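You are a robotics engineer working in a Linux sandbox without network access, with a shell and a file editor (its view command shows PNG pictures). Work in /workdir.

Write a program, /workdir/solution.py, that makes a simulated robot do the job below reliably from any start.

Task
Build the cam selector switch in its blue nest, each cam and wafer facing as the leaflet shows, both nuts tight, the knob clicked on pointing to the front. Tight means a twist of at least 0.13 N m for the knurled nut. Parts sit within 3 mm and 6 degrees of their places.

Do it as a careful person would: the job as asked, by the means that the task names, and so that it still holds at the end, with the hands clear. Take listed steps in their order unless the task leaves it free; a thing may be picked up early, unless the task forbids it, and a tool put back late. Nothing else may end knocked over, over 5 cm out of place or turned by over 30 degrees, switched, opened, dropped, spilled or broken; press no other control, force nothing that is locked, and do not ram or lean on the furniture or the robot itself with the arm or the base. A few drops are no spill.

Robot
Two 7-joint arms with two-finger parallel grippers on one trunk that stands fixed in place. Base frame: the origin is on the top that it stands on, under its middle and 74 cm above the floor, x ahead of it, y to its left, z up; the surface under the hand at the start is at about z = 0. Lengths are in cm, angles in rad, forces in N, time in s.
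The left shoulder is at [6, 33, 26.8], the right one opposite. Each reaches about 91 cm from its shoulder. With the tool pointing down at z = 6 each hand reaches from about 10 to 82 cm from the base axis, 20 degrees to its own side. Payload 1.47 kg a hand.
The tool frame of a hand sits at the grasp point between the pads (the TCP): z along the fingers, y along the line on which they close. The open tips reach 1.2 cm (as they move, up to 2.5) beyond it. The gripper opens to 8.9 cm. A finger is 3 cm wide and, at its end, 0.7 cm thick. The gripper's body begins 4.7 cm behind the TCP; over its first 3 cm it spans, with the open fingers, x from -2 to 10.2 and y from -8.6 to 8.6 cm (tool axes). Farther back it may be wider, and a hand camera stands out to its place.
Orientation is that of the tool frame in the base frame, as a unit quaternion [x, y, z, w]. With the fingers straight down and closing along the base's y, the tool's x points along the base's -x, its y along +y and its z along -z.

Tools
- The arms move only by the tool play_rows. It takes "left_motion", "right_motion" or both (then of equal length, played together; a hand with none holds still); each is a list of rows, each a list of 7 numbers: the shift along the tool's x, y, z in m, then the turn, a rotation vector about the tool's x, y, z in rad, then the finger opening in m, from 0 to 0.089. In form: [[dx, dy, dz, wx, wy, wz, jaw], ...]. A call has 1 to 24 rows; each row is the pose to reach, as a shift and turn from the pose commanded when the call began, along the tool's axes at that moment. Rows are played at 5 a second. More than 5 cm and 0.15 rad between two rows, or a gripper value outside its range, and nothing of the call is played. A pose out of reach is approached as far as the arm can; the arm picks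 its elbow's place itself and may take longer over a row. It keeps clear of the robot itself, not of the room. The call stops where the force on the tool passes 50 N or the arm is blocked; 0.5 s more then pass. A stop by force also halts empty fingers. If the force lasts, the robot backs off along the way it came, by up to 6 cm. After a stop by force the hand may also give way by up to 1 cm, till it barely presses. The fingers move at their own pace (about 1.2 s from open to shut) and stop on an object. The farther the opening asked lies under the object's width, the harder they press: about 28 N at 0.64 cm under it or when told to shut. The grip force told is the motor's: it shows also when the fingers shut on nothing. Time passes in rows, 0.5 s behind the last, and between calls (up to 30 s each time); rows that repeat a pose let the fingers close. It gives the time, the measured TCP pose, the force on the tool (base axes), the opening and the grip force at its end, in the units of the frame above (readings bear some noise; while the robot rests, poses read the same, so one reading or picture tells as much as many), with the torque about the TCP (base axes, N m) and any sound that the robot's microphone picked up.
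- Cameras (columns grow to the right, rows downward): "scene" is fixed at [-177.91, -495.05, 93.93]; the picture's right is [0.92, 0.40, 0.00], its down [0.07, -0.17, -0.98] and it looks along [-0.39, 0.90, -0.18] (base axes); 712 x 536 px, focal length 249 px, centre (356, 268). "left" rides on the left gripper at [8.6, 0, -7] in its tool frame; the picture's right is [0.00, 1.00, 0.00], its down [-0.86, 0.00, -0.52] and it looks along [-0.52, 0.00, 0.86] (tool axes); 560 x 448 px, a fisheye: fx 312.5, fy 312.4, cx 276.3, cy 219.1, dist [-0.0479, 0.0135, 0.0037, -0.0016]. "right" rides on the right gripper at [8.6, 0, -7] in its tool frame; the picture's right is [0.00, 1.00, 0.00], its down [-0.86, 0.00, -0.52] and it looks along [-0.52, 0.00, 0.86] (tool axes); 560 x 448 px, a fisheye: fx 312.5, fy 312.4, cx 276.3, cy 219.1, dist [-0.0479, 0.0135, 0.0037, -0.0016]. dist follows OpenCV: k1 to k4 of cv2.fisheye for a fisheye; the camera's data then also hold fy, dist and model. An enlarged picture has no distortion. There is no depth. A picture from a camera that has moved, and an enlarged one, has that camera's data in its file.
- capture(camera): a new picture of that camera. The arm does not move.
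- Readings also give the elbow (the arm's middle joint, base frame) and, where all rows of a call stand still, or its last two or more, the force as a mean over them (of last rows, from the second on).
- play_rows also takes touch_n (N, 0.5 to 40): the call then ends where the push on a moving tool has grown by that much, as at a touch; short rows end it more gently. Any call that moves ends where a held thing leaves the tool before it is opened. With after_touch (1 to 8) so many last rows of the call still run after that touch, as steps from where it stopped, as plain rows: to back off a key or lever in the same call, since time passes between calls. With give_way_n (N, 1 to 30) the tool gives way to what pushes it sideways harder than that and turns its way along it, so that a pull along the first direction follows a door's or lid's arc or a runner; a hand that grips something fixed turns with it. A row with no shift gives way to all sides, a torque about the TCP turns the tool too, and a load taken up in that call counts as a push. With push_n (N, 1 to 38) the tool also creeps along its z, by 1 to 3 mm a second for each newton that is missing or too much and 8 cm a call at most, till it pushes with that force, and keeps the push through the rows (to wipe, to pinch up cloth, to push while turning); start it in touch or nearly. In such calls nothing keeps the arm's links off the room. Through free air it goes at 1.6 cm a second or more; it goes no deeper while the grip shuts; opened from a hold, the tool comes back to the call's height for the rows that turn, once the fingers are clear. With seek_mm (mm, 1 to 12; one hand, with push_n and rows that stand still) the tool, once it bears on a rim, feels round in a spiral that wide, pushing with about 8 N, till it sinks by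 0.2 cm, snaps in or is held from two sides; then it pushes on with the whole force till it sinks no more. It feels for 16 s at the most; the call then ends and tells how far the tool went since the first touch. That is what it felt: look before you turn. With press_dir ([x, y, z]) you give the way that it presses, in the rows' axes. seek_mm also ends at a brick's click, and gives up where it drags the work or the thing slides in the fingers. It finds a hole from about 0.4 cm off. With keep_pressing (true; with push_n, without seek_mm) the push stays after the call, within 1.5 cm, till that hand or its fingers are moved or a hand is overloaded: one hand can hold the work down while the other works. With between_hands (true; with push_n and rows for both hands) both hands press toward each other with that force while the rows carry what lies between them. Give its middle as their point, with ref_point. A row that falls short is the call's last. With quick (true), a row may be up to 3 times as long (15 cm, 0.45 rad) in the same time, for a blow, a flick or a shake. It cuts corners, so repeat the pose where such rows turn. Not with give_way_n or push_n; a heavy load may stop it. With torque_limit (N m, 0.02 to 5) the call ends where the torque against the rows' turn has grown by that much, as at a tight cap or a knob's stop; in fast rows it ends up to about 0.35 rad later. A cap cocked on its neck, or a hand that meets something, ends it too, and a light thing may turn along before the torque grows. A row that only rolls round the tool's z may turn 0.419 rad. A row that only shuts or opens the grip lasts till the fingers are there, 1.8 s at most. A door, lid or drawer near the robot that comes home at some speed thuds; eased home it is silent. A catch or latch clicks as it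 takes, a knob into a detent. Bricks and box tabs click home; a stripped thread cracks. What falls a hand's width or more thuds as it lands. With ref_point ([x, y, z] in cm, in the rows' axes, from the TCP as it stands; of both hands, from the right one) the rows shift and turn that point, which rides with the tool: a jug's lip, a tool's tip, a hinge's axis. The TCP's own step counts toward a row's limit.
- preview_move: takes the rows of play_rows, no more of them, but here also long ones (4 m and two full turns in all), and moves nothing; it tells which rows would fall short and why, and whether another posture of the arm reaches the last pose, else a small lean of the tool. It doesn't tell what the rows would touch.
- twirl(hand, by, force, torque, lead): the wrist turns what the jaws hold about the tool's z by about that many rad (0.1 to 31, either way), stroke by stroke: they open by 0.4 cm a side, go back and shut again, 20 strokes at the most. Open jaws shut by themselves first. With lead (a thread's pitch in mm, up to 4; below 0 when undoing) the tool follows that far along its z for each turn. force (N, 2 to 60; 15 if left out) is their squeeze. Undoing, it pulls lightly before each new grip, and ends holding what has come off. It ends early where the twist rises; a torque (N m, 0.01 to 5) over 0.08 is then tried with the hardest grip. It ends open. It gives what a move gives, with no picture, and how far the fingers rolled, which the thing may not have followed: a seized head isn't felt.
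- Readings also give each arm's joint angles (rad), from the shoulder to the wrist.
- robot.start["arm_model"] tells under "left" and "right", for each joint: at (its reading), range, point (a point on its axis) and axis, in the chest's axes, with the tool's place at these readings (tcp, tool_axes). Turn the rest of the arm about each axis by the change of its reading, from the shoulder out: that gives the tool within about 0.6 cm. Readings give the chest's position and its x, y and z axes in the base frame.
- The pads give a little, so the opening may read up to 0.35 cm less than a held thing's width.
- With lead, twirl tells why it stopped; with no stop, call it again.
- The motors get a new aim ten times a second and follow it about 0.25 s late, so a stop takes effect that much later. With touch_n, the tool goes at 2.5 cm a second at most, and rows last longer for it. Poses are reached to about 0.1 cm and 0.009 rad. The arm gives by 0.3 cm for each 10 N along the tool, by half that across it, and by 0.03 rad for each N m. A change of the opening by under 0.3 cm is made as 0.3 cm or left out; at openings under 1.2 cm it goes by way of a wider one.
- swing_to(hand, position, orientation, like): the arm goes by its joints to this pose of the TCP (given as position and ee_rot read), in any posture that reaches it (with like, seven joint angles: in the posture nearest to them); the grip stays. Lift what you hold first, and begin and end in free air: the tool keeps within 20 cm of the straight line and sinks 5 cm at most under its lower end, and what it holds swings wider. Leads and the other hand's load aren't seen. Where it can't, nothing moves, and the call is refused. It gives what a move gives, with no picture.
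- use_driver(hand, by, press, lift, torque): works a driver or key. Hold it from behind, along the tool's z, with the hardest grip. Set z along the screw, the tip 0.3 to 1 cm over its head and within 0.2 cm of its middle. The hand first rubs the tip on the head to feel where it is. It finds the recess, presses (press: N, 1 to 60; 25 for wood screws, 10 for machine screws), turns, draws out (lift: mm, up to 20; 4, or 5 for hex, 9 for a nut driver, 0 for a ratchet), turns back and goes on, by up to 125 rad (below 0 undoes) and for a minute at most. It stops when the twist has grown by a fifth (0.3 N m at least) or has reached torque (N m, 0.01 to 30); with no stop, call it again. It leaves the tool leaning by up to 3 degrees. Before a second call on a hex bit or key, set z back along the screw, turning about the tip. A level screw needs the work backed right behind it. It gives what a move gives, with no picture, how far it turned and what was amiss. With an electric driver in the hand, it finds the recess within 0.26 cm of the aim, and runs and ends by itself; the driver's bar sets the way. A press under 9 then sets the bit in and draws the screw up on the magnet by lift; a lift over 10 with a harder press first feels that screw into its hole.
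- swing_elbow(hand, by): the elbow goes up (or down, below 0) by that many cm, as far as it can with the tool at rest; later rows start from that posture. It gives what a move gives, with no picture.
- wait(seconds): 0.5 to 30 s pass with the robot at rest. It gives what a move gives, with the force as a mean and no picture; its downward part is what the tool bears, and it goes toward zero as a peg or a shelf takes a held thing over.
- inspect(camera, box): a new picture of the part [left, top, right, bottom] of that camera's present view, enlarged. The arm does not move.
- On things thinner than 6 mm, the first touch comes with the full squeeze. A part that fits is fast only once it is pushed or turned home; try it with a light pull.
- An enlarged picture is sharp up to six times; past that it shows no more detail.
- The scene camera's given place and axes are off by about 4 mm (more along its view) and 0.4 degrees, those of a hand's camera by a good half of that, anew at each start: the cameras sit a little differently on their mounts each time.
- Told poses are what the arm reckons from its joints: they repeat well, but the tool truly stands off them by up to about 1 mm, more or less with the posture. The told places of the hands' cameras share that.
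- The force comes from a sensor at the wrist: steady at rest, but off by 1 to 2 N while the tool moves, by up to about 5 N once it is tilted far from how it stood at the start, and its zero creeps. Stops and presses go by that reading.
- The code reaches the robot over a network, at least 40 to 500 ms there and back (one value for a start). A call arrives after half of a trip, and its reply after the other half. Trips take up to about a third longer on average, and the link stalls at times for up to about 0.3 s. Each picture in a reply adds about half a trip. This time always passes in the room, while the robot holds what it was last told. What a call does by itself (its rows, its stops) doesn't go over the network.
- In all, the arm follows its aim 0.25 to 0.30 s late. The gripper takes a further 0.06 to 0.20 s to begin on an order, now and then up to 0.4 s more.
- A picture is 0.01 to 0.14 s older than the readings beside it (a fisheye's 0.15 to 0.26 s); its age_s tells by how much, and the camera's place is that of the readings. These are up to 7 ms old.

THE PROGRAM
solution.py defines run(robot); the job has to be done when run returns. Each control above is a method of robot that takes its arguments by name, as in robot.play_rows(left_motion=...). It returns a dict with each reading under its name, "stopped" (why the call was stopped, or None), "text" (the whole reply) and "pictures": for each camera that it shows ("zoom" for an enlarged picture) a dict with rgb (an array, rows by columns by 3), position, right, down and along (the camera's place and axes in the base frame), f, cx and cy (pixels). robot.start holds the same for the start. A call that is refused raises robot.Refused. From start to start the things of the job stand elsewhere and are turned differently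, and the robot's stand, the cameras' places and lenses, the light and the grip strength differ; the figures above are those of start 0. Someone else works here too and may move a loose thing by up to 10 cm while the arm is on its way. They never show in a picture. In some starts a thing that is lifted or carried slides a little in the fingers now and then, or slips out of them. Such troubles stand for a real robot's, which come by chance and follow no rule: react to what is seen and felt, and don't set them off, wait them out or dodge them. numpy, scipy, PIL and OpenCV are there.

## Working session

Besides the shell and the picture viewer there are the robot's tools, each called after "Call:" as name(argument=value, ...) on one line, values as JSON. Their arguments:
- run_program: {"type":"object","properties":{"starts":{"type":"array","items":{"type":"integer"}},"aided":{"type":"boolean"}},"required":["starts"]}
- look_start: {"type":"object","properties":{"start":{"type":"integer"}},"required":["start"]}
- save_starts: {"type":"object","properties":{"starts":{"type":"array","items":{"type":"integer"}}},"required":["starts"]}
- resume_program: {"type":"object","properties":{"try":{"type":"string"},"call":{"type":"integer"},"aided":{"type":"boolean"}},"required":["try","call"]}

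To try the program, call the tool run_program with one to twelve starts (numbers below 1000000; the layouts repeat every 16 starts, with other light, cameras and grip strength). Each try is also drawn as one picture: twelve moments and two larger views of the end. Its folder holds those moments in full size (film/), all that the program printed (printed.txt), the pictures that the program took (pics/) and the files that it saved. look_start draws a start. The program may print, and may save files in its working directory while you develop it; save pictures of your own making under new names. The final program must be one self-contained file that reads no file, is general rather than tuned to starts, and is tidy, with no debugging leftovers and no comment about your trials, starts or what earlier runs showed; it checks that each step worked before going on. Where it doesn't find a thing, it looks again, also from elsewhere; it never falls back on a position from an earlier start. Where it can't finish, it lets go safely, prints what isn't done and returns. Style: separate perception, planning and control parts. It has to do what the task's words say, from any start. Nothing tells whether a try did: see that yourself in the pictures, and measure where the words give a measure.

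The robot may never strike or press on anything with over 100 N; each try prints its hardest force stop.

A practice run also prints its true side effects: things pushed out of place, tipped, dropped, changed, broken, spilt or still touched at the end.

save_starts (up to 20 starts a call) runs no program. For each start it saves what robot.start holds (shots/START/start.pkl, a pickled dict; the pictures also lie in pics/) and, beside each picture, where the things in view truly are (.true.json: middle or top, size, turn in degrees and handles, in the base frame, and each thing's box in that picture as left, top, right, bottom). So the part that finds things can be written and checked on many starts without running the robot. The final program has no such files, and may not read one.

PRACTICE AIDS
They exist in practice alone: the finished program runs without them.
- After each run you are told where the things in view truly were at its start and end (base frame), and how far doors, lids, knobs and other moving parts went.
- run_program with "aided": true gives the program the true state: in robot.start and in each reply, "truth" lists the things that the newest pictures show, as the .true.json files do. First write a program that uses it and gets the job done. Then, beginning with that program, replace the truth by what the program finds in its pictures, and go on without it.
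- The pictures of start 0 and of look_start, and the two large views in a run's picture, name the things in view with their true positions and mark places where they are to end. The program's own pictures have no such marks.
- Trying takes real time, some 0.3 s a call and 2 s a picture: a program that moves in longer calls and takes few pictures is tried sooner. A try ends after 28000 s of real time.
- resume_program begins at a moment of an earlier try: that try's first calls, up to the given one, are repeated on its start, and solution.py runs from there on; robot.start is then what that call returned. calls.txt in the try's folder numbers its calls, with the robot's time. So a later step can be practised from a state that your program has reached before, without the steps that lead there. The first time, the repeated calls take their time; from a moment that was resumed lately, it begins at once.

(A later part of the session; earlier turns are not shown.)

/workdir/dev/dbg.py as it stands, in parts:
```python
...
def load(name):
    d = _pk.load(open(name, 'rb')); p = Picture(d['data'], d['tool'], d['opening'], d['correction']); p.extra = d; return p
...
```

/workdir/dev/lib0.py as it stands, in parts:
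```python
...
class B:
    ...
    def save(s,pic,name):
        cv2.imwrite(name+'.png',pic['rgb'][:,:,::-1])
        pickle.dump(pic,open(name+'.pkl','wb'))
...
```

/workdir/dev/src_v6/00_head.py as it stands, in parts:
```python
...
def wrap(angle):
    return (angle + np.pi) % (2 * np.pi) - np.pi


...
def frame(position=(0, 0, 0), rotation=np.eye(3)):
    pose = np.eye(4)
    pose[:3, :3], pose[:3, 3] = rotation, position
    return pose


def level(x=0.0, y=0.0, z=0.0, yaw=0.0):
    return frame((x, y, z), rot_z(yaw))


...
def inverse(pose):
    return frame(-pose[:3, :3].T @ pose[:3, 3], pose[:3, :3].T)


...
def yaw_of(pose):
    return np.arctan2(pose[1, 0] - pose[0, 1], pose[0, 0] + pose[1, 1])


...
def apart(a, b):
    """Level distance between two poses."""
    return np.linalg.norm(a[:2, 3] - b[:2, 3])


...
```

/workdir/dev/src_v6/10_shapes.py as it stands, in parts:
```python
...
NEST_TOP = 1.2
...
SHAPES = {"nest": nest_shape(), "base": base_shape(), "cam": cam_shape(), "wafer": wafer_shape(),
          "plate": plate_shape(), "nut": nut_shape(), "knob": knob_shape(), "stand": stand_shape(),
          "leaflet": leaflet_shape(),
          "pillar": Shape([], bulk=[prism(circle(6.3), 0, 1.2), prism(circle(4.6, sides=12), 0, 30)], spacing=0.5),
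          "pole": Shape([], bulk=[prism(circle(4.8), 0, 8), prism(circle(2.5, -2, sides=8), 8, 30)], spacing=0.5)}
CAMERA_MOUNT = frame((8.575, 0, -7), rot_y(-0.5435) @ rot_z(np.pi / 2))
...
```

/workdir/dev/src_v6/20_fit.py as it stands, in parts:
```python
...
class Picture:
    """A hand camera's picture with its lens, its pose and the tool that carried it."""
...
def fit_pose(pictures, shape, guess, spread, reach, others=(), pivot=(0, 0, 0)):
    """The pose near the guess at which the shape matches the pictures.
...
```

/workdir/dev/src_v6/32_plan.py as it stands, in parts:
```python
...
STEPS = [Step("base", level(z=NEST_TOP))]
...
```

View /tmp/a.png

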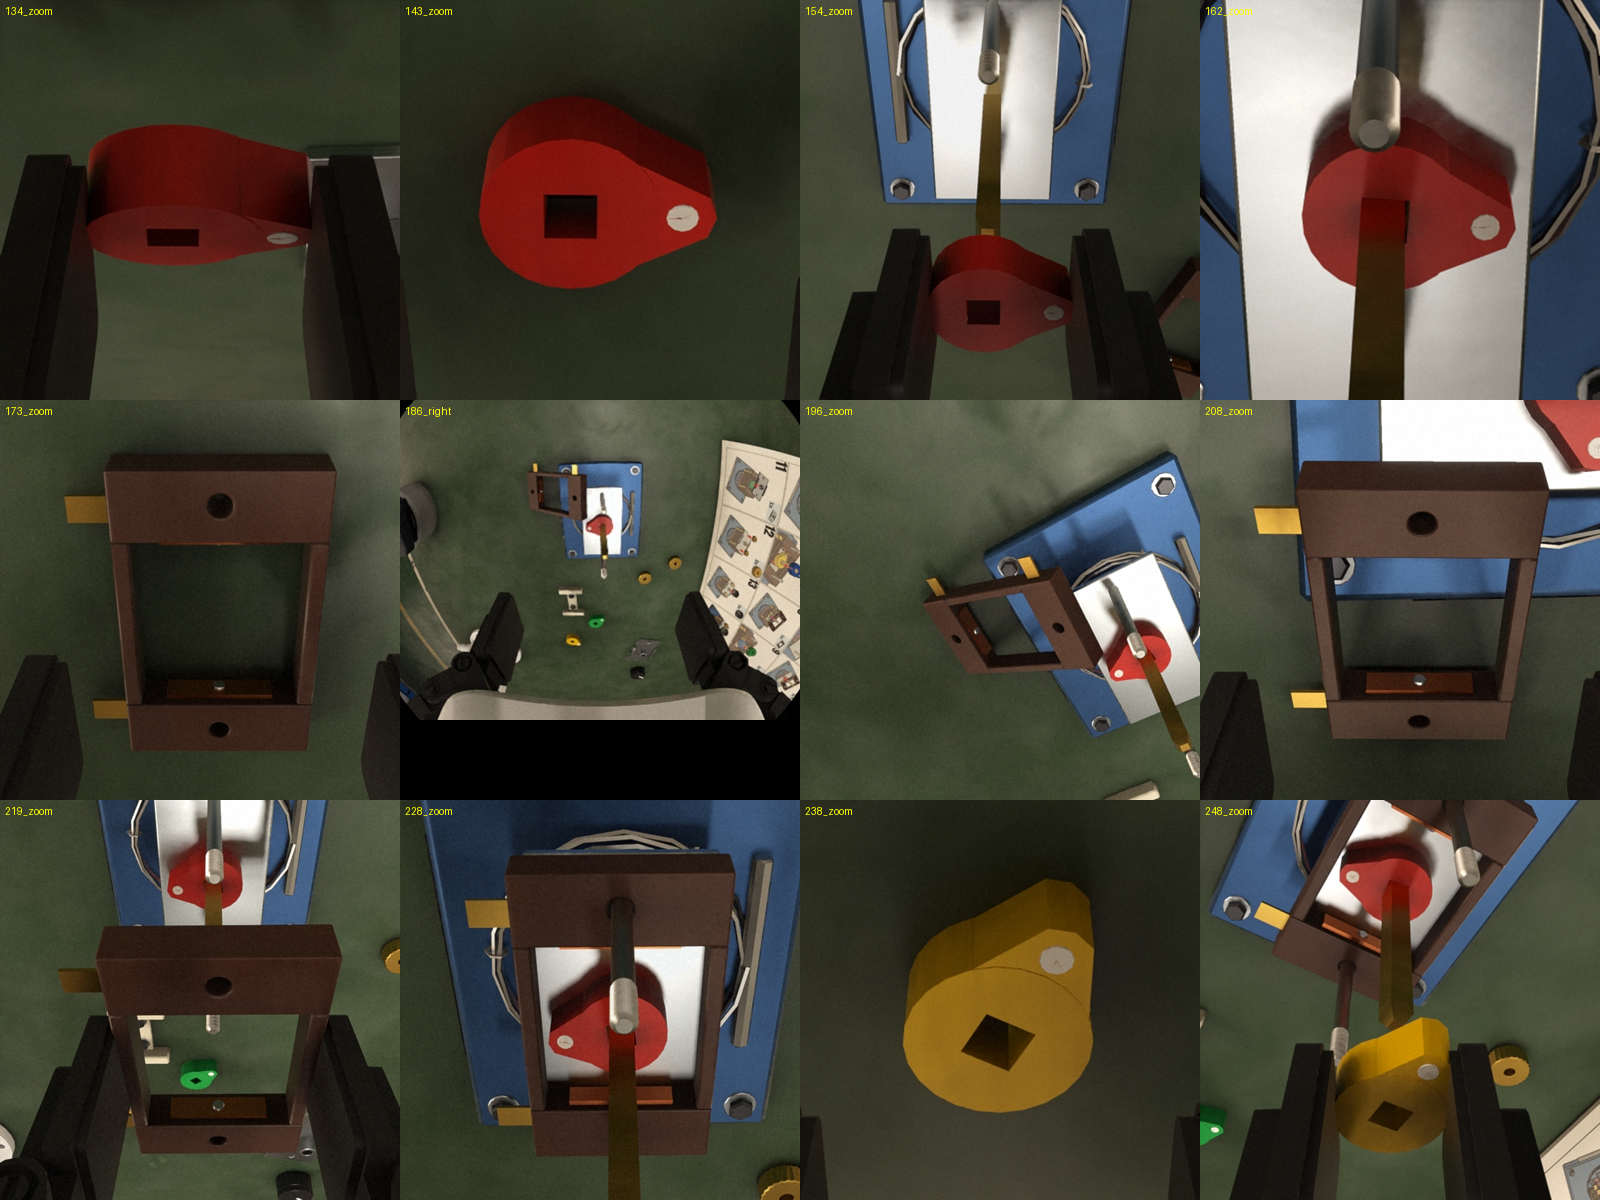

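```bash
cd /workdir; cat dev/env.py; cat dev/dbg.py; cat runs/052_start112/pics/096_zoom.json | head -c 700; echo; ls runs/052_start112/pics/*.png | sed 's/.*\///' | tr '\n' ' '; echo; ls runs/052_start114/pics/*.png | sed 's/.*\///' | tr '\n' ' '
```

```text
import glob, json
for _f in sorted(glob.glob('/workdir/dev/src/*.py')) + ['/workdir/dev/dbg.py']:
    exec(compile(open(_f).read(), _f, 'exec'))
import pickle as _pk
np.set_printoptions(precision=3, suppress=True, linewidth=160)
def keep(pic, name, **extra):
    _pk.dump(dict(data=pic.data, tool=pic.tool, opening=pic.opening, correction=inverse(pic.told) @ pic.pose, **extra), open(name + '.pkl', 'wb'))
def load(name):
    d = _pk.load(open(name, 'rb')); p = Picture(d['data'], d['tool'], d['opening'], d['correction']); p.extra = d; return p
def overlay(pic, items, others=(), scale=1):
    im = cv2.resize(pic.data['rgb'][:, :, ::-1].copy(), None, fx=scale, fy=scale, interpolation=cv2.INTER_CUBIC)
    for k, (shape, pose) in enumerate(items):
        pts, px, n = edge_samples(pic, shape, pose, others)
        for u in px:
            cv2.circle(im, tuple(((u + 0.5) * scale * 16 - 8).round().astype(int)), 14, [(255, 0, 255), (0, 255, 255), (255, 255, 0)][k % 3], -1, cv2.LINE_AA, 4)
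    return im
def tile(ims, cols, path):
    h = max(i.shape[0] for i in ims); w = max(i.shape[1] for i in ims)
    W = np.zeros((h * ((len(ims) + cols - 1) // cols), w * cols, 3), np.uint8)
    for k, i in enumerate(ims): W[k // cols * h:k // cols * h + i.shape[0], k % cols * w:k % cols * w + i.shape[1]] = i
    cv2.imwrite(path, W)
def show(pose):
    if pose[2, 2] < -0.3: pose = pose @ DOWN
    return '[%.3f %.3f %.3f | yaw %.2f tilt %.2f %.2f]' % (*pose[:3, 3], np.degrees(yaw_of(pose)), np.degrees(pose[0, 2]), np.degrees(pose[1, 2]))
import os as _os
_LOG = open('log.txt', 'w') if not _os.path.exists('/workdir/dev/env.py') or _os.getcwd() != '/workdir' else None
def log(*a):
    if _LOG: print(*a, file=_LOG, flush=True)
_SNAPS = [0]
def snap(name, pic, items, others=()):
    _SNAPS[0] += 1; name = 's%03d_%s' % (_SNAPS[0], name); log('     snap', name)
    oth = [o for o in others if not any(o[1] is i[1] for i in items)]
    im = cv2.resize(pic.data['rgb'][:, :, ::-1].copy(), None, fx=1, fy=1)
    for k, (shape, pose) in enumerate(items):
        pts, px, n = edge_samples(pic, shape, pose, [o for o in others if o[1] is not pose])
        for u in px: cv2.circle(im, tuple((u * 16).round().astype(int)), 14, [(255, 0, 255), (0, 255, 255), (255, 255, 0)][k % 3], -1, cv2.LINE_AA, 4)
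    cv2.imwrite(name + '.jpg', im, [cv2.IMWRITE_JPEG_QUALITY, 92])
    nm = {id(v): k for k, v in SHAPES.items()}
    keep(pic, name, items=[(nm[id(s)], p) for s, p in items], others=[(nm[id(s)], p) for s, p in others])

000_left.png 000_right.png 000_scene.png 009_left.png 012_left.png 016_left.png 020_left.png 026_right.png 030_right.png 033_right.png 037_right.png 044_zoom.png 047_zoom.png 051_zoom.png 055_zoom.png 059_zoom.png 071_zoom.png 075_zoom.png 078_zoom.png 083_zoom.png 086_zoom.png 094_zoom.png 107_zoom.png 115_zoom.png 122_zoom.png 134_zoom.png 142_zoom.png 148_zoom.png 159_zoom.png 169_zoom.png 178_zoom.png 189_zoom.png 197_zoom.png 203_zoom.png 214_zoom.png 223_zoom.png 233_zoom.png 243_zoom.png 254_zoom.png 265_zoom.png 273_zoom.png 281_zoom.png 292_zoom.png 300_zoom.png 308_zoom.png 318_zoom.png 326_zoom.png 332_zoom.png 343_zoom.png 351_zoom.png 357_zoom.png 368_zoom.png 376_zoom.png 383_zoom.png 393_zoom.png 442_zoom.png 448_zoom.png 458_zoom.png 510_zoom.png 518_zoom.png 530_zoom.png 537_zoom.png 556_zoom.png 565_zoom.png 
000_left.png 000_right.png 000_scene.png 007_left.png 011_left.png 015_left.png 019_left.png 025_right.png 029_right.png 033_right.png 037_right.png 044_zoom.png 048_zoom.png 051_zoom.png 056_zoom.png 060_zoom.png 072_zoom.png 076_zoom.png 079_zoom.png 084_zoom.png 088_zoom.png 096_zoom.png 109_zoom.png 117_zoom.png 124_zoom.png 136_zoom.png 149_zoom.png 161_zoom.png 169_zoom.png 176_zoom.png 186_zoom.png 196_zoom.png 202_zoom.png 213_zoom.png 221_zoom.png 227_zoom.png 238_zoom.png 247_zoom.png 254_zoom.png 264_zoom.png 273_zoom.png 283_zoom.png 291_zoom.png 297_zoom.png 300_right.png 304_zoom.png 308_zoom.png 312_zoom.png 318_zoom.png 328_zoom.png 337_zoom.png 343_zoom.png 354_zoom.png 362_zoom.png 373_zoom.png 380_zoom.png 390_zoom.png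 400_zoom.png 409_zoom.png 415_zoom.png 425_zoom.png 434_zoom.png 442_zoom.png 453_zoom.png 502_zoom.png 508_zoom.png 519_zoom.png 590_zoom.png 596_zoom.png 608_zoom.png 615_zoom.png 632_zoom.png cat: runs/052_start112/pics/096_zoom.json: No such file or directory
```

```bash
cd /workdir; cat runs/052_start112/pics/115_zoom.json; echo; cat > dev/replay.py <<'E'
# fit base and cams in a final run's zoom pictures: python3 dev/replay.py RUN x y first last
import sys, json, glob
exec(open('/workdir/dev/env.py').read())
from PIL import Image
run, x, y, first, last = sys.argv[1], *map(float, sys.argv[2:6])
base = level(x, y, NEST_TOP, np.radians(-92))
for f in sorted(glob.glob(f'runs/{run}/pics/*_zoom.json')):
    n = int(f.split('/')[-1][:3])
    if not first <= n <= last: continue
    d = json.load(open(f)); d['rgb'] = np.array(Image.open(f[:-4] + 'png').convert('RGB'))
    axes = np.c_[d['right'], d['down'], d['along']]
    tool = frame(d['position'], axes) @ inverse(CAMERA_MOUNT)
    if apart(tool, base) > 5: continue
    p = Picture(d, tool, 8.9, np.eye(4))
    fit = fit_pose([p], SHAPES['base'], base, (0.4, 0.4, 0.3, 0.01, 0.01, 0.04), 0.6)
    nest = fit_pose([p], SHAPES['nest'], level(x, y, 0, np.radians(-92)), (0.4, 0.4, 0.3, 0.01, 0.01, 0.04), 0.6)
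    s = '%d toolz %.1f base %.1f (%.2f) nest %.1f (%.2f)' % (n, tool[2, 3], np.degrees(yaw_of(fit.pose)), fit.share, np.degrees(yaw_of(nest.pose)), nest.share)
    for st in STEPS[1:9:2]:
        c = fit_pose([p], SHAPES['cam'], fit.pose @ st.seat, (0.1, 0.1, 0.1, 0.01, 0.01, 0.08), 0.3)
        if c.share > 0.72: s += ' | %s %.1f (%.2f)' % (st.name, np.degrees(wrap(yaw_of(c.pose) - yaw_of(base @ st.seat))), c.share)
    print(s)
E
python3 dev/replay.py 052_start112 30.5 -3.0 100 600; echo; python3 dev/replay.py 052_start114 30.5 -18.0 100 300
```

```text
{"position": [30.38, 5.61, 21.98], "right": [1.0, 0.0031, 0.0005], "down": [0.0024, -0.8561, 0.5169], "along": [0.0021, -0.5169, -0.8561], "f": 800.9, "cx": 245.6, "cy": 306.1, "age_s": 0.236}
107 toolz 14.0 base -90.7 (0.53) nest -89.9 (0.90)
115 toolz 15.0 base -89.8 (0.96) nest -89.9 (0.98)
134 toolz 15.6 base -89.9 (0.88) nest -89.9 (0.98)
142 toolz 14.9 base -89.6 (0.98) nest -92.0 (0.00) | red cam 2.3 (0.94)
159 toolz 15.5 base -89.6 (0.58) nest -89.7 (0.57)
169 toolz 14.9 base -89.6 (0.72) nest -89.9 (0.81) | red cam 2.3 (0.89)
189 toolz 15.9 base -90.3 (0.69) nest -90.3 (0.65)
197 toolz 15.0 base -90.3 (0.67) nest -90.9 (0.61)
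214 toolz 16.0 base -89.1 (0.55) nest -90.2 (0.81)
223 toolz 15.0 base -89.7 (0.58) nest -90.2 (0.81)
265 toolz 16.0 base -89.2 (0.59) nest -95.7 (0.44)
273 toolz 15.0 base -90.3 (0.55) nest -90.6 (0.35) | blue cam -0.5 (0.89)
292 toolz 15.9 base -90.1 (0.64) nest -89.7 (0.70) | red cam 0.2 (0.73) | blue cam 0.8 (0.73)
300 toolz 14.9 base -90.3 (0.70) nest -89.8 (0.80) | blue cam -0.2 (0.93)
318 toolz 15.8 base -90.2 (0.64) nest -90.3 (0.71) | blue cam -0.2 (0.91)
326 toolz 14.9 base -90.3 (0.66) nest -90.1 (0.58) | blue cam 0.6 (0.73) | green cam -0.4 (0.90)
343 toolz 15.7 base -90.2 (0.46) nest -90.1 (0.55)
351 toolz 14.9 base -90.2 (0.55) nest -89.9 (0.69) | blue cam 0.9 (0.78) | green cam -0.2 (0.87)
368 toolz 15.5 base -91.6 (0.40) nest -94.0 (0.43)
376 toolz 15.0 base -90.2 (0.38) nest -89.8 (0.72)
393 toolz 14.2 base -90.2 (0.58) nest -89.9 (0.75)
442 toolz 14.9 base -92.9 (0.41) nest -89.9 (0.49)
458 toolz 14.1 base -90.5 (0.44) nest -89.9 (0.64)
510 toolz 14.9 base -92.8 (0.42) nest -91.8 (0.42)
530 toolz 16.3 base -93.1 (0.60) nest -93.0 (0.32) | yellow cam -1.4 (0.72)
537 toolz 15.0 base -93.0 (0.66) nest -93.1 (0.70)
556 toolz 15.3 base -90.6 (0.39) nest -92.3 (0.43)
565 toolz 15.0 base -92.7 (0.45) nest -94.3 (0.46)

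109 toolz 13.9 base -91.3 (0.53) nest -89.9 (0.86)
117 toolz 14.9 base -89.7 (0.96) nest -89.9 (0.98)
161 toolz 15.9 base -89.7 (0.89) nest -89.8 (0.96)
169 toolz 15.0 base -89.6 (0.99) nest -91.5 (0.00) | red cam 2.4 (0.93)
186 toolz 15.6 base -89.5 (0.65) nest -89.6 (0.62)
196 toolz 15.0 base -89.9 (0.76) nest -89.9 (0.81) | red cam -0.8 (0.96)
213 toolz 15.7 base -89.8 (0.70) nest -89.9 (0.73) | red cam -0.8 (0.94)
221 toolz 15.0 base -89.5 (0.83) nest -89.8 (0.91) | yellow cam 2.8 (0.94)
238 toolz 15.7 base -89.9 (0.61) nest -89.8 (0.61)
247 toolz 15.0 base -89.9 (0.79) nest -89.9 (0.79) | yellow cam 2.6 (0.91)
283 toolz 15.8 base -89.9 (0.60) nest -89.7 (0.76) | yellow cam 2.7 (0.93)
291 toolz 15.0 base -90.0 (0.63) nest -90.8 (0.50)
```

```bash
cd /workdir; cat > dev/pics.py <<'E'
import sys, glob
from PIL import Image, ImageDraw
run, W, C = sys.argv[1], int(sys.argv[2]), int(sys.argv[3]); names = sys.argv[4:]
im=Image.new('RGB',(W*C,W*((len(names)+C-1)//C)))
for i,n in enumerate(names):
    a=Image.open(glob.glob(f'/workdir/runs/{run}/pics/{int(n):03d}_*.png')[0]).convert('RGB'); a.thumbnail((W,W)); ImageDraw.Draw(a).text((5,5),n,fill='yellow'); im.paste(a,(i%C*W,i//C*W))
im.save('/tmp/a.png')
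E
python3 dev/pics.py 052_start114 480 3 169 186 196; sed -n 140,175p runs/052_start114/calls.txt | tr '\n' ';'
```

```text
140 239.5 s inspect;141 241.2 s play_rows;142 242.9 s play_rows;143 246.2 s swing_to;144 246.4 s preview_move;145 248.3 s play_rows;146 248.4 s inspect;147 248.8 s preview_move;148 249.7 s play_rows;149 252.3 s play_rows;150 254.4 s play_rows;151 254.5 s preview_move;152 256.3 s play_rows;153 256.5 s preview_move;154 260.0 s play_rows;155 261.2 s play_rows;156 261.4 s inspect;157 262.7 s play_rows;158 268.3 s play_rows;159 270.0 s play_rows;160 271.6 s play_rows;161 274.2 s play_rows;162 275.4 s play_rows;163 277.9 s play_rows;164 278.0 s inspect;165 279.5 s play_rows;166 281.5 s play_rows;167 283.7 s swing_to;168 283.8 s preview_move;169 285.8 s play_rows;170 286.0 s inspect;171 286.3 s preview_move;172 287.2 s play_rows;173 289.7 s play_rows;174 291.5 s play_rows;175 291.6 s preview_move;
```

View /tmp/a.png

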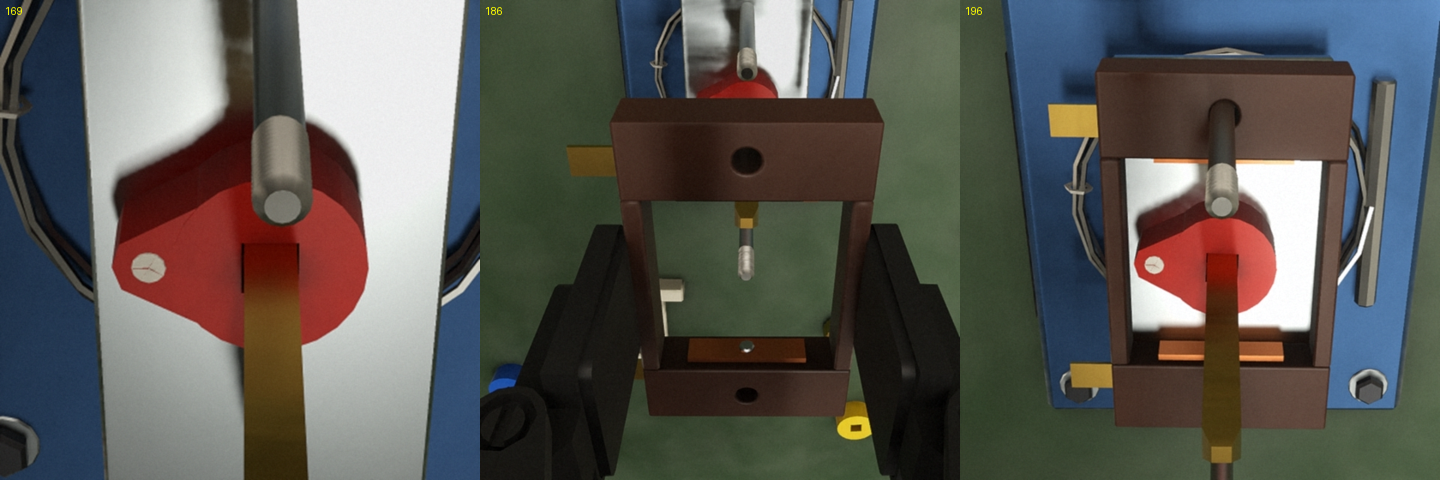

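```bash
cd /workdir; ls runs/052_start119/pics/*.png | sed 's/.*\///; s/.png//' | awk -F_ '$1>380 && $1<520' | tr '\n' ' '; python3 dev/pics.py 052_start119 320 5 $(ls runs/052_start119/pics/*.png | sed 's/.*\///; s/.png//' | awk -F_ '$1>400 && $1<510 {print $1}' | head -15)
```

```text
381_zoom 389_zoom 395_zoom 405_zoom 414_zoom 420_zoom 433_zoom 436_right 439_right 442_right 445_zoom 448_zoom 451_zoom 457_zoom 468_zoom 476_right 480_right 483_right 486_zoom 489_zoom 492_zoom 497_zoom 508_zoom 516_zoom 
```

View /tmp/a.png

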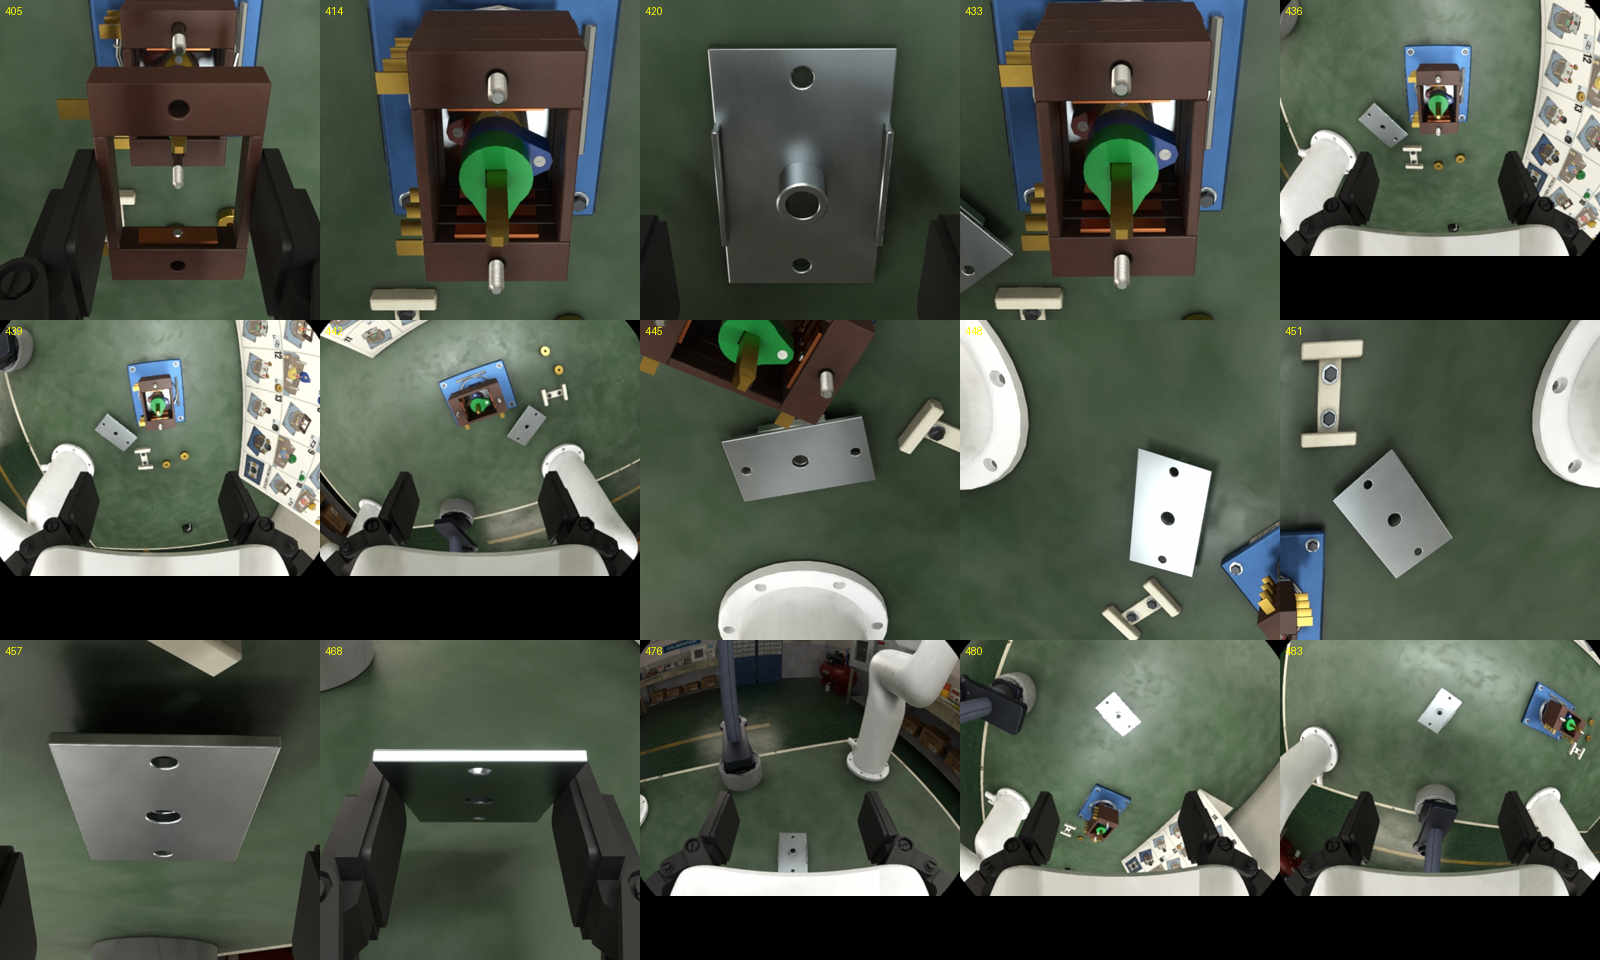

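```bash
cd /workdir; cat dev/sub.py dev/drop.py dev/seattilt.py dev/resume.py dev/exp8.py; ls runs/051_start10*/state*.pkl | tr '\n' ' '; grep -h "^STATE" runs/051_start10[5689]/log.txt | tr '\n' ';'
```

```text
import glob
def sub(a,b):
    hits=[p for p in glob.glob('/workdir/dev/src/*.py') if a in open(p).read()]
    assert len(hits)==1,(a[:80],hits)
    s=open(hits[0]).read(); assert s.count(a)==1,(a[:80],s.count(a)); open(hits[0],'w').write(s.replace(a,b))
def between(a,b,new):
    """replace from the start of a up to (not including) b"""
    hits=[p for p in glob.glob('/workdir/dev/src/*.py') if a in open(p).read()]
    assert len(hits)==1,(a[:80],hits)
    s=open(hits[0]).read(); assert s.count(a)==1,(a[:80],s.count(a)); i=s.index(a); j=s.index(b,i) if b else len(s)
    open(hits[0],'w').write(s[:i]+new+s[j:])


# ---- practice harness: lets go of parts on the way, and saves the state for resuming
_follow, _motion0 = Arm.follow, Arm._motion
_DROP = dict(rng=None, open=False, done=[], builder=None, n=0)


def _drop_follow(self, goals, step=3.0, rest=0, **o):
    b = _DROP['builder']
    if _DROP.get('on') and self.load and step == 2.5 and len(goals) > 5 and len(b.scene.built) not in _DROP['done']:
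        _DROP['done'].append(len(b.scene.built))
        pts = np.array([g[:3, 3] for g in goals]); s = np.r_[0, np.cumsum(np.linalg.norm(np.diff(pts, axis=0), axis=1))]
        k = int(np.searchsorted(s, _DROP['rng'].uniform(min(5, s[-1]), s[-1])))
        _DROP['open'] = True
        _follow(self, goals[:k + 1], step)
        _DROP['open'] = False
        self.set_jaw(0)
        return False
    return _follow(self, goals, step, rest, **o)


def _drop_motion(self, rows):
    m = _motion0(self, rows)
    if _DROP['open'] and len(rows) < 24:
        for row in list(m.values())[0][-2:]:
            row[6] = min(self.grasp.width + 1.0, WIDEST) / 100
    return m


Arm.follow, Arm._motion = _drop_follow, _drop_motion
_recover0 = Builder._recover


def _save_recover(self, trouble):
    if isinstance(trouble, Slip):
        _DROP['n'] += 1
        things = {k: [(t.name, t.kind, t.pose) for t in getattr(self.scene, k)] for k in ('fixed', 'loose', 'built')}
        _pk.dump(dict(things=things, arms=[(a.correction, a.parked, a.jaw) for a in self.arms], hand=trouble.arm.hand,
                      clock=trouble.arm.reply['clock'], text=str(trouble), start=self.start0), open('state%02d.pkl' % _DROP['n'], 'wb'))
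        log('STATE', _DROP['n'], trouble.arm.reply['clock'])
    _recover0(self, trouble)


Builder._recover = _save_recover


def run(robot):
    _DROP['rng'] = np.random.default_rng(int(abs(np.sum(robot.start['left_position']) * 1000 + robot.start['pictures']['left']['rgb'][100, 100].sum())))
    _DROP['on'] = bool(robot.start.get('truth'))
    b = _DROP['builder'] = Builder(robot)
    b.start0 = {k: v for k, v in robot.start.items()}
    b.run()


_inspect0 = Builder._inspect


def _inspect_truth(self, arm, part, target):
    fit = _inspect0(self, arm, part, target)
    truth = arm.robot.capture(camera=arm.hand).get('truth')
    if truth:
        for t in truth['things'] if isinstance(truth, dict) else truth:
            if t.get('tilt', 0) > 5 and 'leaflet' not in t['name'] and np.hypot(*(t['centre'][:2] - target[:2, 3])) < 5: print('DBG tilted', t['name'], t['centre'], t['tilt'])
    return fit


Builder._inspect = _inspect_truth


# ---- practice harness: goes on from a saved state
def restore(robot):
    import glob
    files = [f for f in glob.glob('/workdir/runs/*/state*.pkl')]
    states = [_pk.load(open(f, 'rb')) for f in files]
    def miss(s): return abs(s['clock'] - robot.start['clock']) + np.abs(np.subtract(s['things']['fixed'][0][2][:2, 3], 0)).sum() * 0
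    k = int(np.argmin([miss(s) for s in states])); s = states[k]
    print('DBG state', files[k], s['clock'], robot.start['clock'])
    now, robot.start = robot.start, s['start']
    b = Builder(robot)
    for key, things in s['things'].items():
        setattr(b.scene, key, [Thing(*t) for t in things])
    for arm, (correction, parked, jaw) in zip(b.arms, s['arms']):
        arm._read(now); arm.aim, arm.correction, arm.parked, arm.jaw = arm.tool, correction, parked, jaw
    b.start0 = s['start']
    return b, [a for a in b.arms if a.hand == s['hand']][0], s


def run(robot):
    b, arm, s = restore(robot)
    name = s['text'][4:].split(' slipped')[0].split(' is not')[0]
    try:
        b._recover(Slip('slipped', arm, Thing(name, CATALOGUE[name][0], level(*arm.tool[:2, 3]))))
        b._carry_out(STEPS[len(b.scene.built)])
        if name == 'nut': b._carry_out(STEPS[len(b.scene.built)])
    except Lost as lost:
        print('LOST', lost)
    for a in b.arms: a.park()
    truth = robot.capture(camera='scene').get('truth')
    if truth:
        for t in truth['things'] if isinstance(truth, dict) else truth:
            if t.get('tilt', 0) > 3: print('DBG tilted', t['name'], t['centre'], t['tilt'])
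runs/051_start104/state01.pkl runs/051_start104/state02.pkl runs/051_start104/state03.pkl runs/051_start104/state04.pkl runs/051_start104/state05.pkl runs/051_start104/state06.pkl runs/051_start104/state07.pkl runs/051_start104/state08.pkl runs/051_start104/state09.pkl runs/051_start104/state10.pkl runs/051_start104/state11.pkl runs/051_start104/state12.pkl runs/051_start104/state13.pkl runs/051_start104/state14.pkl runs/051_start104/state15.pkl runs/051_start105/state01.pkl runs/051_start105/state02.pkl runs/051_start105/state03.pkl runs/051_start105/state04.pkl runs/051_start105/state05.pkl runs/051_start105/state06.pkl runs/051_start105/state07.pkl runs/051_start105/state08.pkl runs/051_start106/state01.pkl runs/051_start106/state02.pkl runs/051_start106/state03.pkl runs/051_start106/state04.pkl runs/051_start106/state05.pkl runs/051_start106/state06.pkl runs/051_start106/state07.pkl runs/051_start106/state08.pkl runs/051_start106/state09.pkl runs/051_start106/state10.pkl runs/051_start106/state11.pkl runs/051_start106/state12.pkl runs/051_start106/state13.pkl runs/051_start106/state14.pkl runs/051_start106/state15.pkl runs/051_start106/state16.pkl runs/051_start106/state17.pkl runs/051_start106/state18.pkl runs/051_start106/state19.pkl runs/051_start106/state20.pkl runs/051_start106/state21.pkl runs/051_start106/state22.pkl runs/051_start106/state23.pkl runs/051_start106/state24.pkl runs/051_start106/state25.pkl runs/051_start107/state01.pkl runs/051_start107/state02.pkl runs/051_start107/state03.pkl runs/051_start107/state04.pkl runs/051_start107/state05.pkl runs/051_start107/state06.pkl runs/051_start107/state07.pkl runs/051_start107/state08.pkl runs/051_start107/state09.pkl runs/051_start107/state10.pkl runs/051_start107/state11.pkl runs/051_start107/state12.pkl runs/051_start107/state13.pkl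 runs/051_start107/state14.pkl runs/051_start108/state01.pkl runs/051_start108/state02.pkl runs/051_start108/state03.pkl runs/051_start108/state04.pkl runs/051_start108/state05.pkl runs/051_start108/state06.pkl runs/051_start108/state07.pkl runs/051_start108/state08.pkl runs/051_start108/state09.pkl runs/051_start108/state10.pkl runs/051_start108/state11.pkl runs/051_start108/state12.pkl runs/051_start109/state01.pkl runs/051_start109/state02.pkl runs/051_start109/state03.pkl runs/051_start109/state04.pkl runs/051_start109/state05.pkl runs/051_start109/state06.pkl runs/051_start109/state07.pkl runs/051_start109/state08.pkl runs/051_start109/state09.pkl runs/051_start109/state10.pkl runs/051_start109/state11.pkl runs/051_start109/state12.pkl runs/051_start109/state13.pkl runs/051_start109/state14.pkl runs/051_start109/state15.pkl runs/051_start109/state16.pkl runs/051_start109/state17.pkl runs/051_start109/state18.pkl runs/051_start109/state19.pkl runs/051_start109/state20.pkl runs/051_start109/state21.pkl runs/051_start109/state22.pkl runs/051_start109/state23.pkl runs/051_start109/state24.pkl runs/051_start109/state25.pkl runs/051_start109/state26.pkl runs/051_start109/state27.pkl STATE 1 213.4;STATE 2 419.1;STATE 3 466.2;STATE 4 556.1;STATE 5 1618.7;STATE 6 2079.1;STATE 7 3116.5;STATE 8 3594.8;STATE 1 164.0;STATE 2 265.6;STATE 3 375.6;STATE 4 507.4;STATE 5 722.5;STATE 6 827.6;STATE 7 949.2;STATE 8 1027.1;STATE 9 1233.8;STATE 10 1348.7;STATE 11 1492.8;STATE 12 1540.5;STATE 13 1587.9;STATE 14 1635.6;STATE 15 1684.2;STATE 16 1734.0;STATE 17 1781.5;STATE 18 1829.7;STATE 19 1878.6;STATE 20 1925.7;STATE 21 1973.5;STATE 22 2019.8;STATE 23 2066.6;STATE 24 2114.1;STATE 25 2160.7;STATE 1 130.1;STATE 2 218.5;STATE 3 473.6;STATE 4 563.9;STATE 5 734.5;STATE 6 781.4;STATE 7 880.4;STATE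 8 1030.5;STATE 9 1133.5;STATE 10 1367.2;STATE 11 1453.3;STATE 12 1545.4;STATE 1 141.4;STATE 2 233.3;STATE 3 435.8;STATE 4 527.1;STATE 5 614.1;STATE 6 719.7;STATE 7 821.3;STATE 8 912.5;STATE 9 1085.2;STATE 10 1191.4;STATE 11 1281.4;STATE 12 1449.2;STATE 13 1482.9;STATE 14 1527.0;STATE 15 1570.4;STATE 16 1613.8;STATE 17 1655.4;STATE 18 1697.6;STATE 19 1739.7;STATE 20 1781.2;STATE 21 1823.7;STATE 22 1864.6;STATE 23 1905.3;STATE 24 1944.7;STATE 25 1983.4;STATE 26 2022.2;STATE 27 2060.4;
```

```bash
cd /workdir; cat dev/test_plan.py; for s in 105 106 107 108 109; do echo == $s; grep -n "STATE\|TROUBLE\|examined" runs/051_start$s/log.txt | awk '{$1=""; print}' | uniq -c -f3 | tail -14 | cut -c1-200; done
```

```text
exec(open('/workdir/dev/env.py').read())
import time, sys
start=_pk.load(open('/workdir/shots/0/start.pkl','rb'))
class A: pass
arms=[]
for h in ('left','right'):
    a=A(); a.hand=h; a.kinematics=Kinematics(start,h); a.joints=np.array(start[h+'_joint angles']); a.parked=False; arms.append(a)
def scene(s):
    sc=Scene([a.kinematics.shoulder for a in arms]); sc.fixed=[]
    for n,k,p,f in _pk.load(open('/workdir/dev/scene%d.pkl'%s,'rb')):
        if k=='pillar' and abs(p[1,3])<1: n=k='pole'
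        if k=='plate' and p[2,3]<0: p=level(*p[:2,3],0,yaw_of(p))
        (sc.fixed if f else sc.loose).append(Thing(n,k,p))
    for t in sc.loose:
        if tilt_of(t.pose)<0.06: t.pose=level(*t.pose[:2,3],t.pose[2,3]*(t.kind=='plate'),yaw_of(t.pose))
    return sc
if __name__=='__main__':
  for s in map(int,sys.argv[1:]):
    sc=scene(s); P=Planner(sc,arms); print('start',s)
    for step in STEPS:
        anchor=sc.built[0] if sc.built else sc.named('nest')[0]
        targets=[anchor.pose@step.seat@level(yaw=2*np.pi*k/step.turns) for k in range(step.turns)]
        part=sorted([t for t in sc.loose if t.name==step.name], key=lambda p: apart(p.pose,anchor.pose))[0]
        nut=part.kind=='nut'
        t=time.time(); plan=P.transfer(part,targets,14,0.0 if nut else 0.25,nut); tag=''
        on=P.lying_on(part,targets[0])
        if on: print('   lying on', [t.name for t in on])
        if plan is None:
            plan=P.relocation(part); tag="RELOCATE "+(plan.part.name if plan else "")
        if plan:
            g=plan.grasp; lift=release_height(Room(g.width,g.release),plan.target@g.hold,sc.besides(part))
            if plan.cost>11 or tag or time.time()-t>6: print('  %-10s %s %s cost %.1f lean %.1f gcost %.1f yaw %.0f lift %.1f gap %.2f  %.1fs'%(step.name,tag,plan.arm.hand,plan.cost,g.lean,g.cost,np.degrees(yaw_of(g.hold@DOWN)),*lift,time.time()-t), part.pose[:2,3].round(1))
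        else: print('  ',step.name,'NO PLAN',part.pose[:2,3].round(1), '%.1fs'%(time.time()-t))
        sc.loose.remove(part); part.pose=targets[0]; sc.built.append(part)
== 105
      1  examined yellow cam [30.443 -3.063 5.509 | yaw -89.99 tilt -0.01 0.07] (6.5, 6.5, 4.5) 3 -> False
      1  examined yellow cam [16.796 -68.484 1.500 | yaw 0.00 tilt 0.00 0.00] (np.float64(2.2940741857660405), np.float64(2.2940741857660405), 2.0) 3 -> False
      1  examined yellow cam [32.000 41.500 1.500 | yaw 0.00 tilt 0.00 0.00] (np.float64(2.2940741857660405), np.float64(2.2940741857660405), 2.0) 3 -> False
      1  examined yellow cam [19.750 35.750 1.500 | yaw 0.00 tilt 0.00 0.00] (np.float64(2.2940741857660405), np.float64(2.2940741857660405), 2.0) 3 -> False
      1  examined yellow cam [31.000 4.000 1.500 | yaw 0.00 tilt 0.00 0.00] (np.float64(2.2940741857660405), np.float64(2.2940741857660405), 2.0) 3 -> False
      1  examined yellow cam [30.443 -3.063 5.509 | yaw -89.99 tilt -0.01 0.07] (6.5, 6.5, 4.5) 3 -> False
      1  examined yellow cam [13.362 -68.570 1.500 | yaw 0.00 tilt 0.00 0.00] (np.float64(2.2940741857660405), np.float64(2.2940741857660405), 2.0) 3 -> False
      1  examined yellow cam [20.750 23.250 1.500 | yaw 0.00 tilt 0.00 0.00] (np.float64(2.2940741857660405), np.float64(2.2940741857660405), 2.0) 3 -> False
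      1  examined yellow cam [19.750 35.750 1.500 | yaw 0.00 tilt 0.00 0.00] (np.float64(2.2940741857660405), np.float64(2.2940741857660405), 2.0) 3 -> False
      1  examined yellow cam [15.750 27.000 1.500 | yaw 0.00 tilt 0.00 0.00] (np.float64(2.2940741857660405), np.float64(2.2940741857660405), 2.0) 3 -> False
      1  examined yellow cam [30.443 -3.063 5.509 | yaw -89.99 tilt -0.01 0.07] (6.5, 6.5, 4.5) 3 -> False
      1  examined yellow cam [31.000 4.000 1.500 | yaw 0.00 tilt 0.00 0.00] (np.float64(2.2940741857660405), np.float64(2.2940741857660405), 2.0) 3 -> False
      1  examined yellow cam [19.750 35.750 1.500 | yaw 0.00 tilt 0.00 0.00] (np.float64(2.2940741857660405), np.float64(2.2940741857660405), 2.0) 3 -> False
      1  examined yellow cam [44.000 -30.000 1.500 | yaw 0.00 tilt 0.00 0.00] (np.float64(2.2940741857660405), np.float64(2.2940741857660405), 2.0) 3 -> False
== 106
      1  the green cam is out of reach
      1  examined green cam [49.556 16.502 1.500 | yaw 0.00 tilt 0.00 0.00] (np.float64(2.2940741857660405), np.float64(2.2940741857660405), 2.0) 3 -> ('[49.813 16.268 1.111 | yaw 121.80 tilt -57.28 -
      1  22 2019.8
      1  the green cam is out of reach
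      1  examined green cam [49.722 16.532 1.500 | yaw 0.00 tilt 0.00 0.00] (np.float64(2.2940741857660405), np.float64(2.2940741857660405), 2.0) 3 -> ('[49.796 16.267 1.180 | yaw 122.18 tilt -57.28 -
      1  23 2066.6
      1  the green cam is out of reach
      1  examined green cam [49.707 16.603 1.500 | yaw 0.00 tilt 0.00 0.00] (np.float64(2.2940741857660405), np.float64(2.2940741857660405), 2.0) 3 -> ('[49.813 16.275 1.176 | yaw 121.85 tilt -57.28 -
      1  24 2114.1
      1  the green cam is out of reach
      1  examined green cam [49.563 16.525 1.500 | yaw 0.00 tilt 0.00 0.00] (np.float64(2.2940741857660405), np.float64(2.2940741857660405), 2.0) 3 -> ('[49.798 16.268 1.161 | yaw 121.98 tilt -57.28 -
      1  25 2160.7
      1  the green cam is out of reach
      1  examined green cam [49.700 16.593 1.500 | yaw 0.00 tilt 0.00 0.00] (np.float64(2.2940741857660405), np.float64(2.2940741857660405), 2.0) 3 -> ('[49.802 16.271 1.160 | yaw 122.13 tilt -57.28 -
== 107
      1  examined blue cam [28.838 -19.705 1.500 | yaw 0.00 tilt 0.00 0.00] (np.float64(2.2940741857660405), np.float64(2.2940741857660405), 2.0) 3 -> ('[29.117 -18.040 1.216 | yaw -72.47 tilt -0.01 -
      1  the blue cam needs another grasp
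      1  12 1294.0
      1  the blue cam is out of reach
      1  examined blue cam [29.097 -19.934 1.500 | yaw 0.00 tilt 0.00 0.00] (np.float64(2.2940741857660405), np.float64(2.2940741857660405), 2.0) 3 -> ('[29.098 -18.035 1.214 | yaw -72.46 tilt 0.32 -0
      1  the blue cam needs another grasp
      1  13 1381.2
      1  the blue cam is out of reach
      1  examined blue cam [28.923 -19.695 1.500 | yaw 0.00 tilt 0.00 0.00] (np.float64(2.2940741857660405), np.float64(2.2940741857660405), 2.0) 3 -> ('[29.105 -18.040 1.222 | yaw -72.77 tilt 0.04 -0
      1  the blue cam needs another grasp
      1  14 1468.0
      1  the blue cam is out of reach
      1  examined blue cam [29.031 -19.704 1.500 | yaw 0.00 tilt 0.00 0.00] (np.float64(2.2940741857660405), np.float64(2.2940741857660405), 2.0) 3 -> ('[29.113 -18.040 1.239 | yaw -72.44 tilt 0.21 -0
      1  the blue cam needs another grasp
== 108
      1  9 1133.5
      1  the green cam slipped out of the fingers
      1  examined green cam [20.242 -11.716 1.500 | yaw 0.00 tilt 0.00 0.00] (np.float64(2.2940741857660405), np.float64(2.2940741857660405), 2.0) 3 -> ('[20.555 -11.786 1.078 | yaw -10.39 tilt 0.18 -
      1  examined green cam [32.649 -33.420 1.500 | yaw 0.00 tilt 0.00 0.00] (np.float64(2.2940741857660405), np.float64(2.2940741857660405), 2.0) 3 -> ('[33.296 -34.061 1.174 | yaw 95.41 tilt -51.67 
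      1  examined green cam [34.636 -24.483 1.500 | yaw 0.00 tilt 0.00 0.00] (np.float64(2.2940741857660405), np.float64(2.2940741857660405), 2.0) 3 -> ('[34.359 -24.673 0.018 | yaw 33.91 tilt 0.09 0.
      1  10 1367.2
      1  the wafer slipped out of the fingers
      1  examined wafer [26.453 41.515 1.500 | yaw 0.00 tilt 0.00 0.00] (np.float64(4.038972479173415), np.float64(4.038972479173415), 2.0) 3 -> ('[26.409 41.953 -0.010 | yaw 4.92 tilt -0.15 0.37]', a
      1  11 1453.3
      1  the plate slipped out of the fingers
      1  examined plate [16.320 -17.155 1.500 | yaw 0.00 tilt 0.00 0.00] (np.float64(3.909304879005561), np.float64(3.909304879005561), 2.0) 3 -> ('[16.283 -17.201 0.057 | yaw 151.55 tilt 0.48 0.43]',
      1  12 1545.4
      1  the nut slipped out of the fingers
      1  examined nut [30.521 -2.941 5.524 | yaw -89.98 tilt 0.05 0.03] (6.5, 6.5, 4.5) 3 -> ('[29.716 -1.318 9.894 | yaw 64.31 tilt -0.69 0.07]', array([29.722, -1.319, 9.354]), np.float64(179.308808
== 109
      1  the nut is out of reach
      1  examined nut [48.839 1.524 1.500 | yaw 0.00 tilt 0.00 0.00] (np.float64(2.055090082779363), np.float64(2.055090082779363), 2.0) 3 -> ('[48.851 2.021 0.981 | yaw 104.17 tilt 24.65 -51.72]', ar
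      1  24 1944.7
      1  the nut is out of reach
      1  examined nut [48.851 1.521 1.500 | yaw 0.00 tilt 0.00 0.00] (np.float64(2.055090082779363), np.float64(2.055090082779363), 2.0) 3 -> ('[48.853 2.042 1.004 | yaw -5.75 tilt 24.20 -51.93]', arr
      1  25 1983.4
      1  the nut is out of reach
      1  examined nut [48.853 1.542 1.500 | yaw 0.00 tilt 0.00 0.00] (np.float64(2.055090082779363), np.float64(2.055090082779363), 2.0) 3 -> ('[48.846 2.031 0.980 | yaw 74.02 tilt 24.82 -51.64]', arr
      1  26 2022.2
      1  the nut is out of reach
      1  examined nut [48.846 1.531 1.500 | yaw 0.00 tilt 0.00 0.00] (np.float64(2.055090082779363), np.float64(2.055090082779363), 2.0) 3 -> ('[48.859 2.043 0.978 | yaw -76.14 tilt 24.98 -51.56]', ar
      1  27 2060.4
      1  the nut is out of reach
      1  examined nut [48.859 1.793 1.500 | yaw 0.00 tilt 0.00 0.00] (np.float64(2.055090082779363), np.float64(2.055090082779363), 2.0) 3 -> ('[48.856 2.020 0.992 | yaw 108.88 tilt 24.90 -51.60]', ar
```

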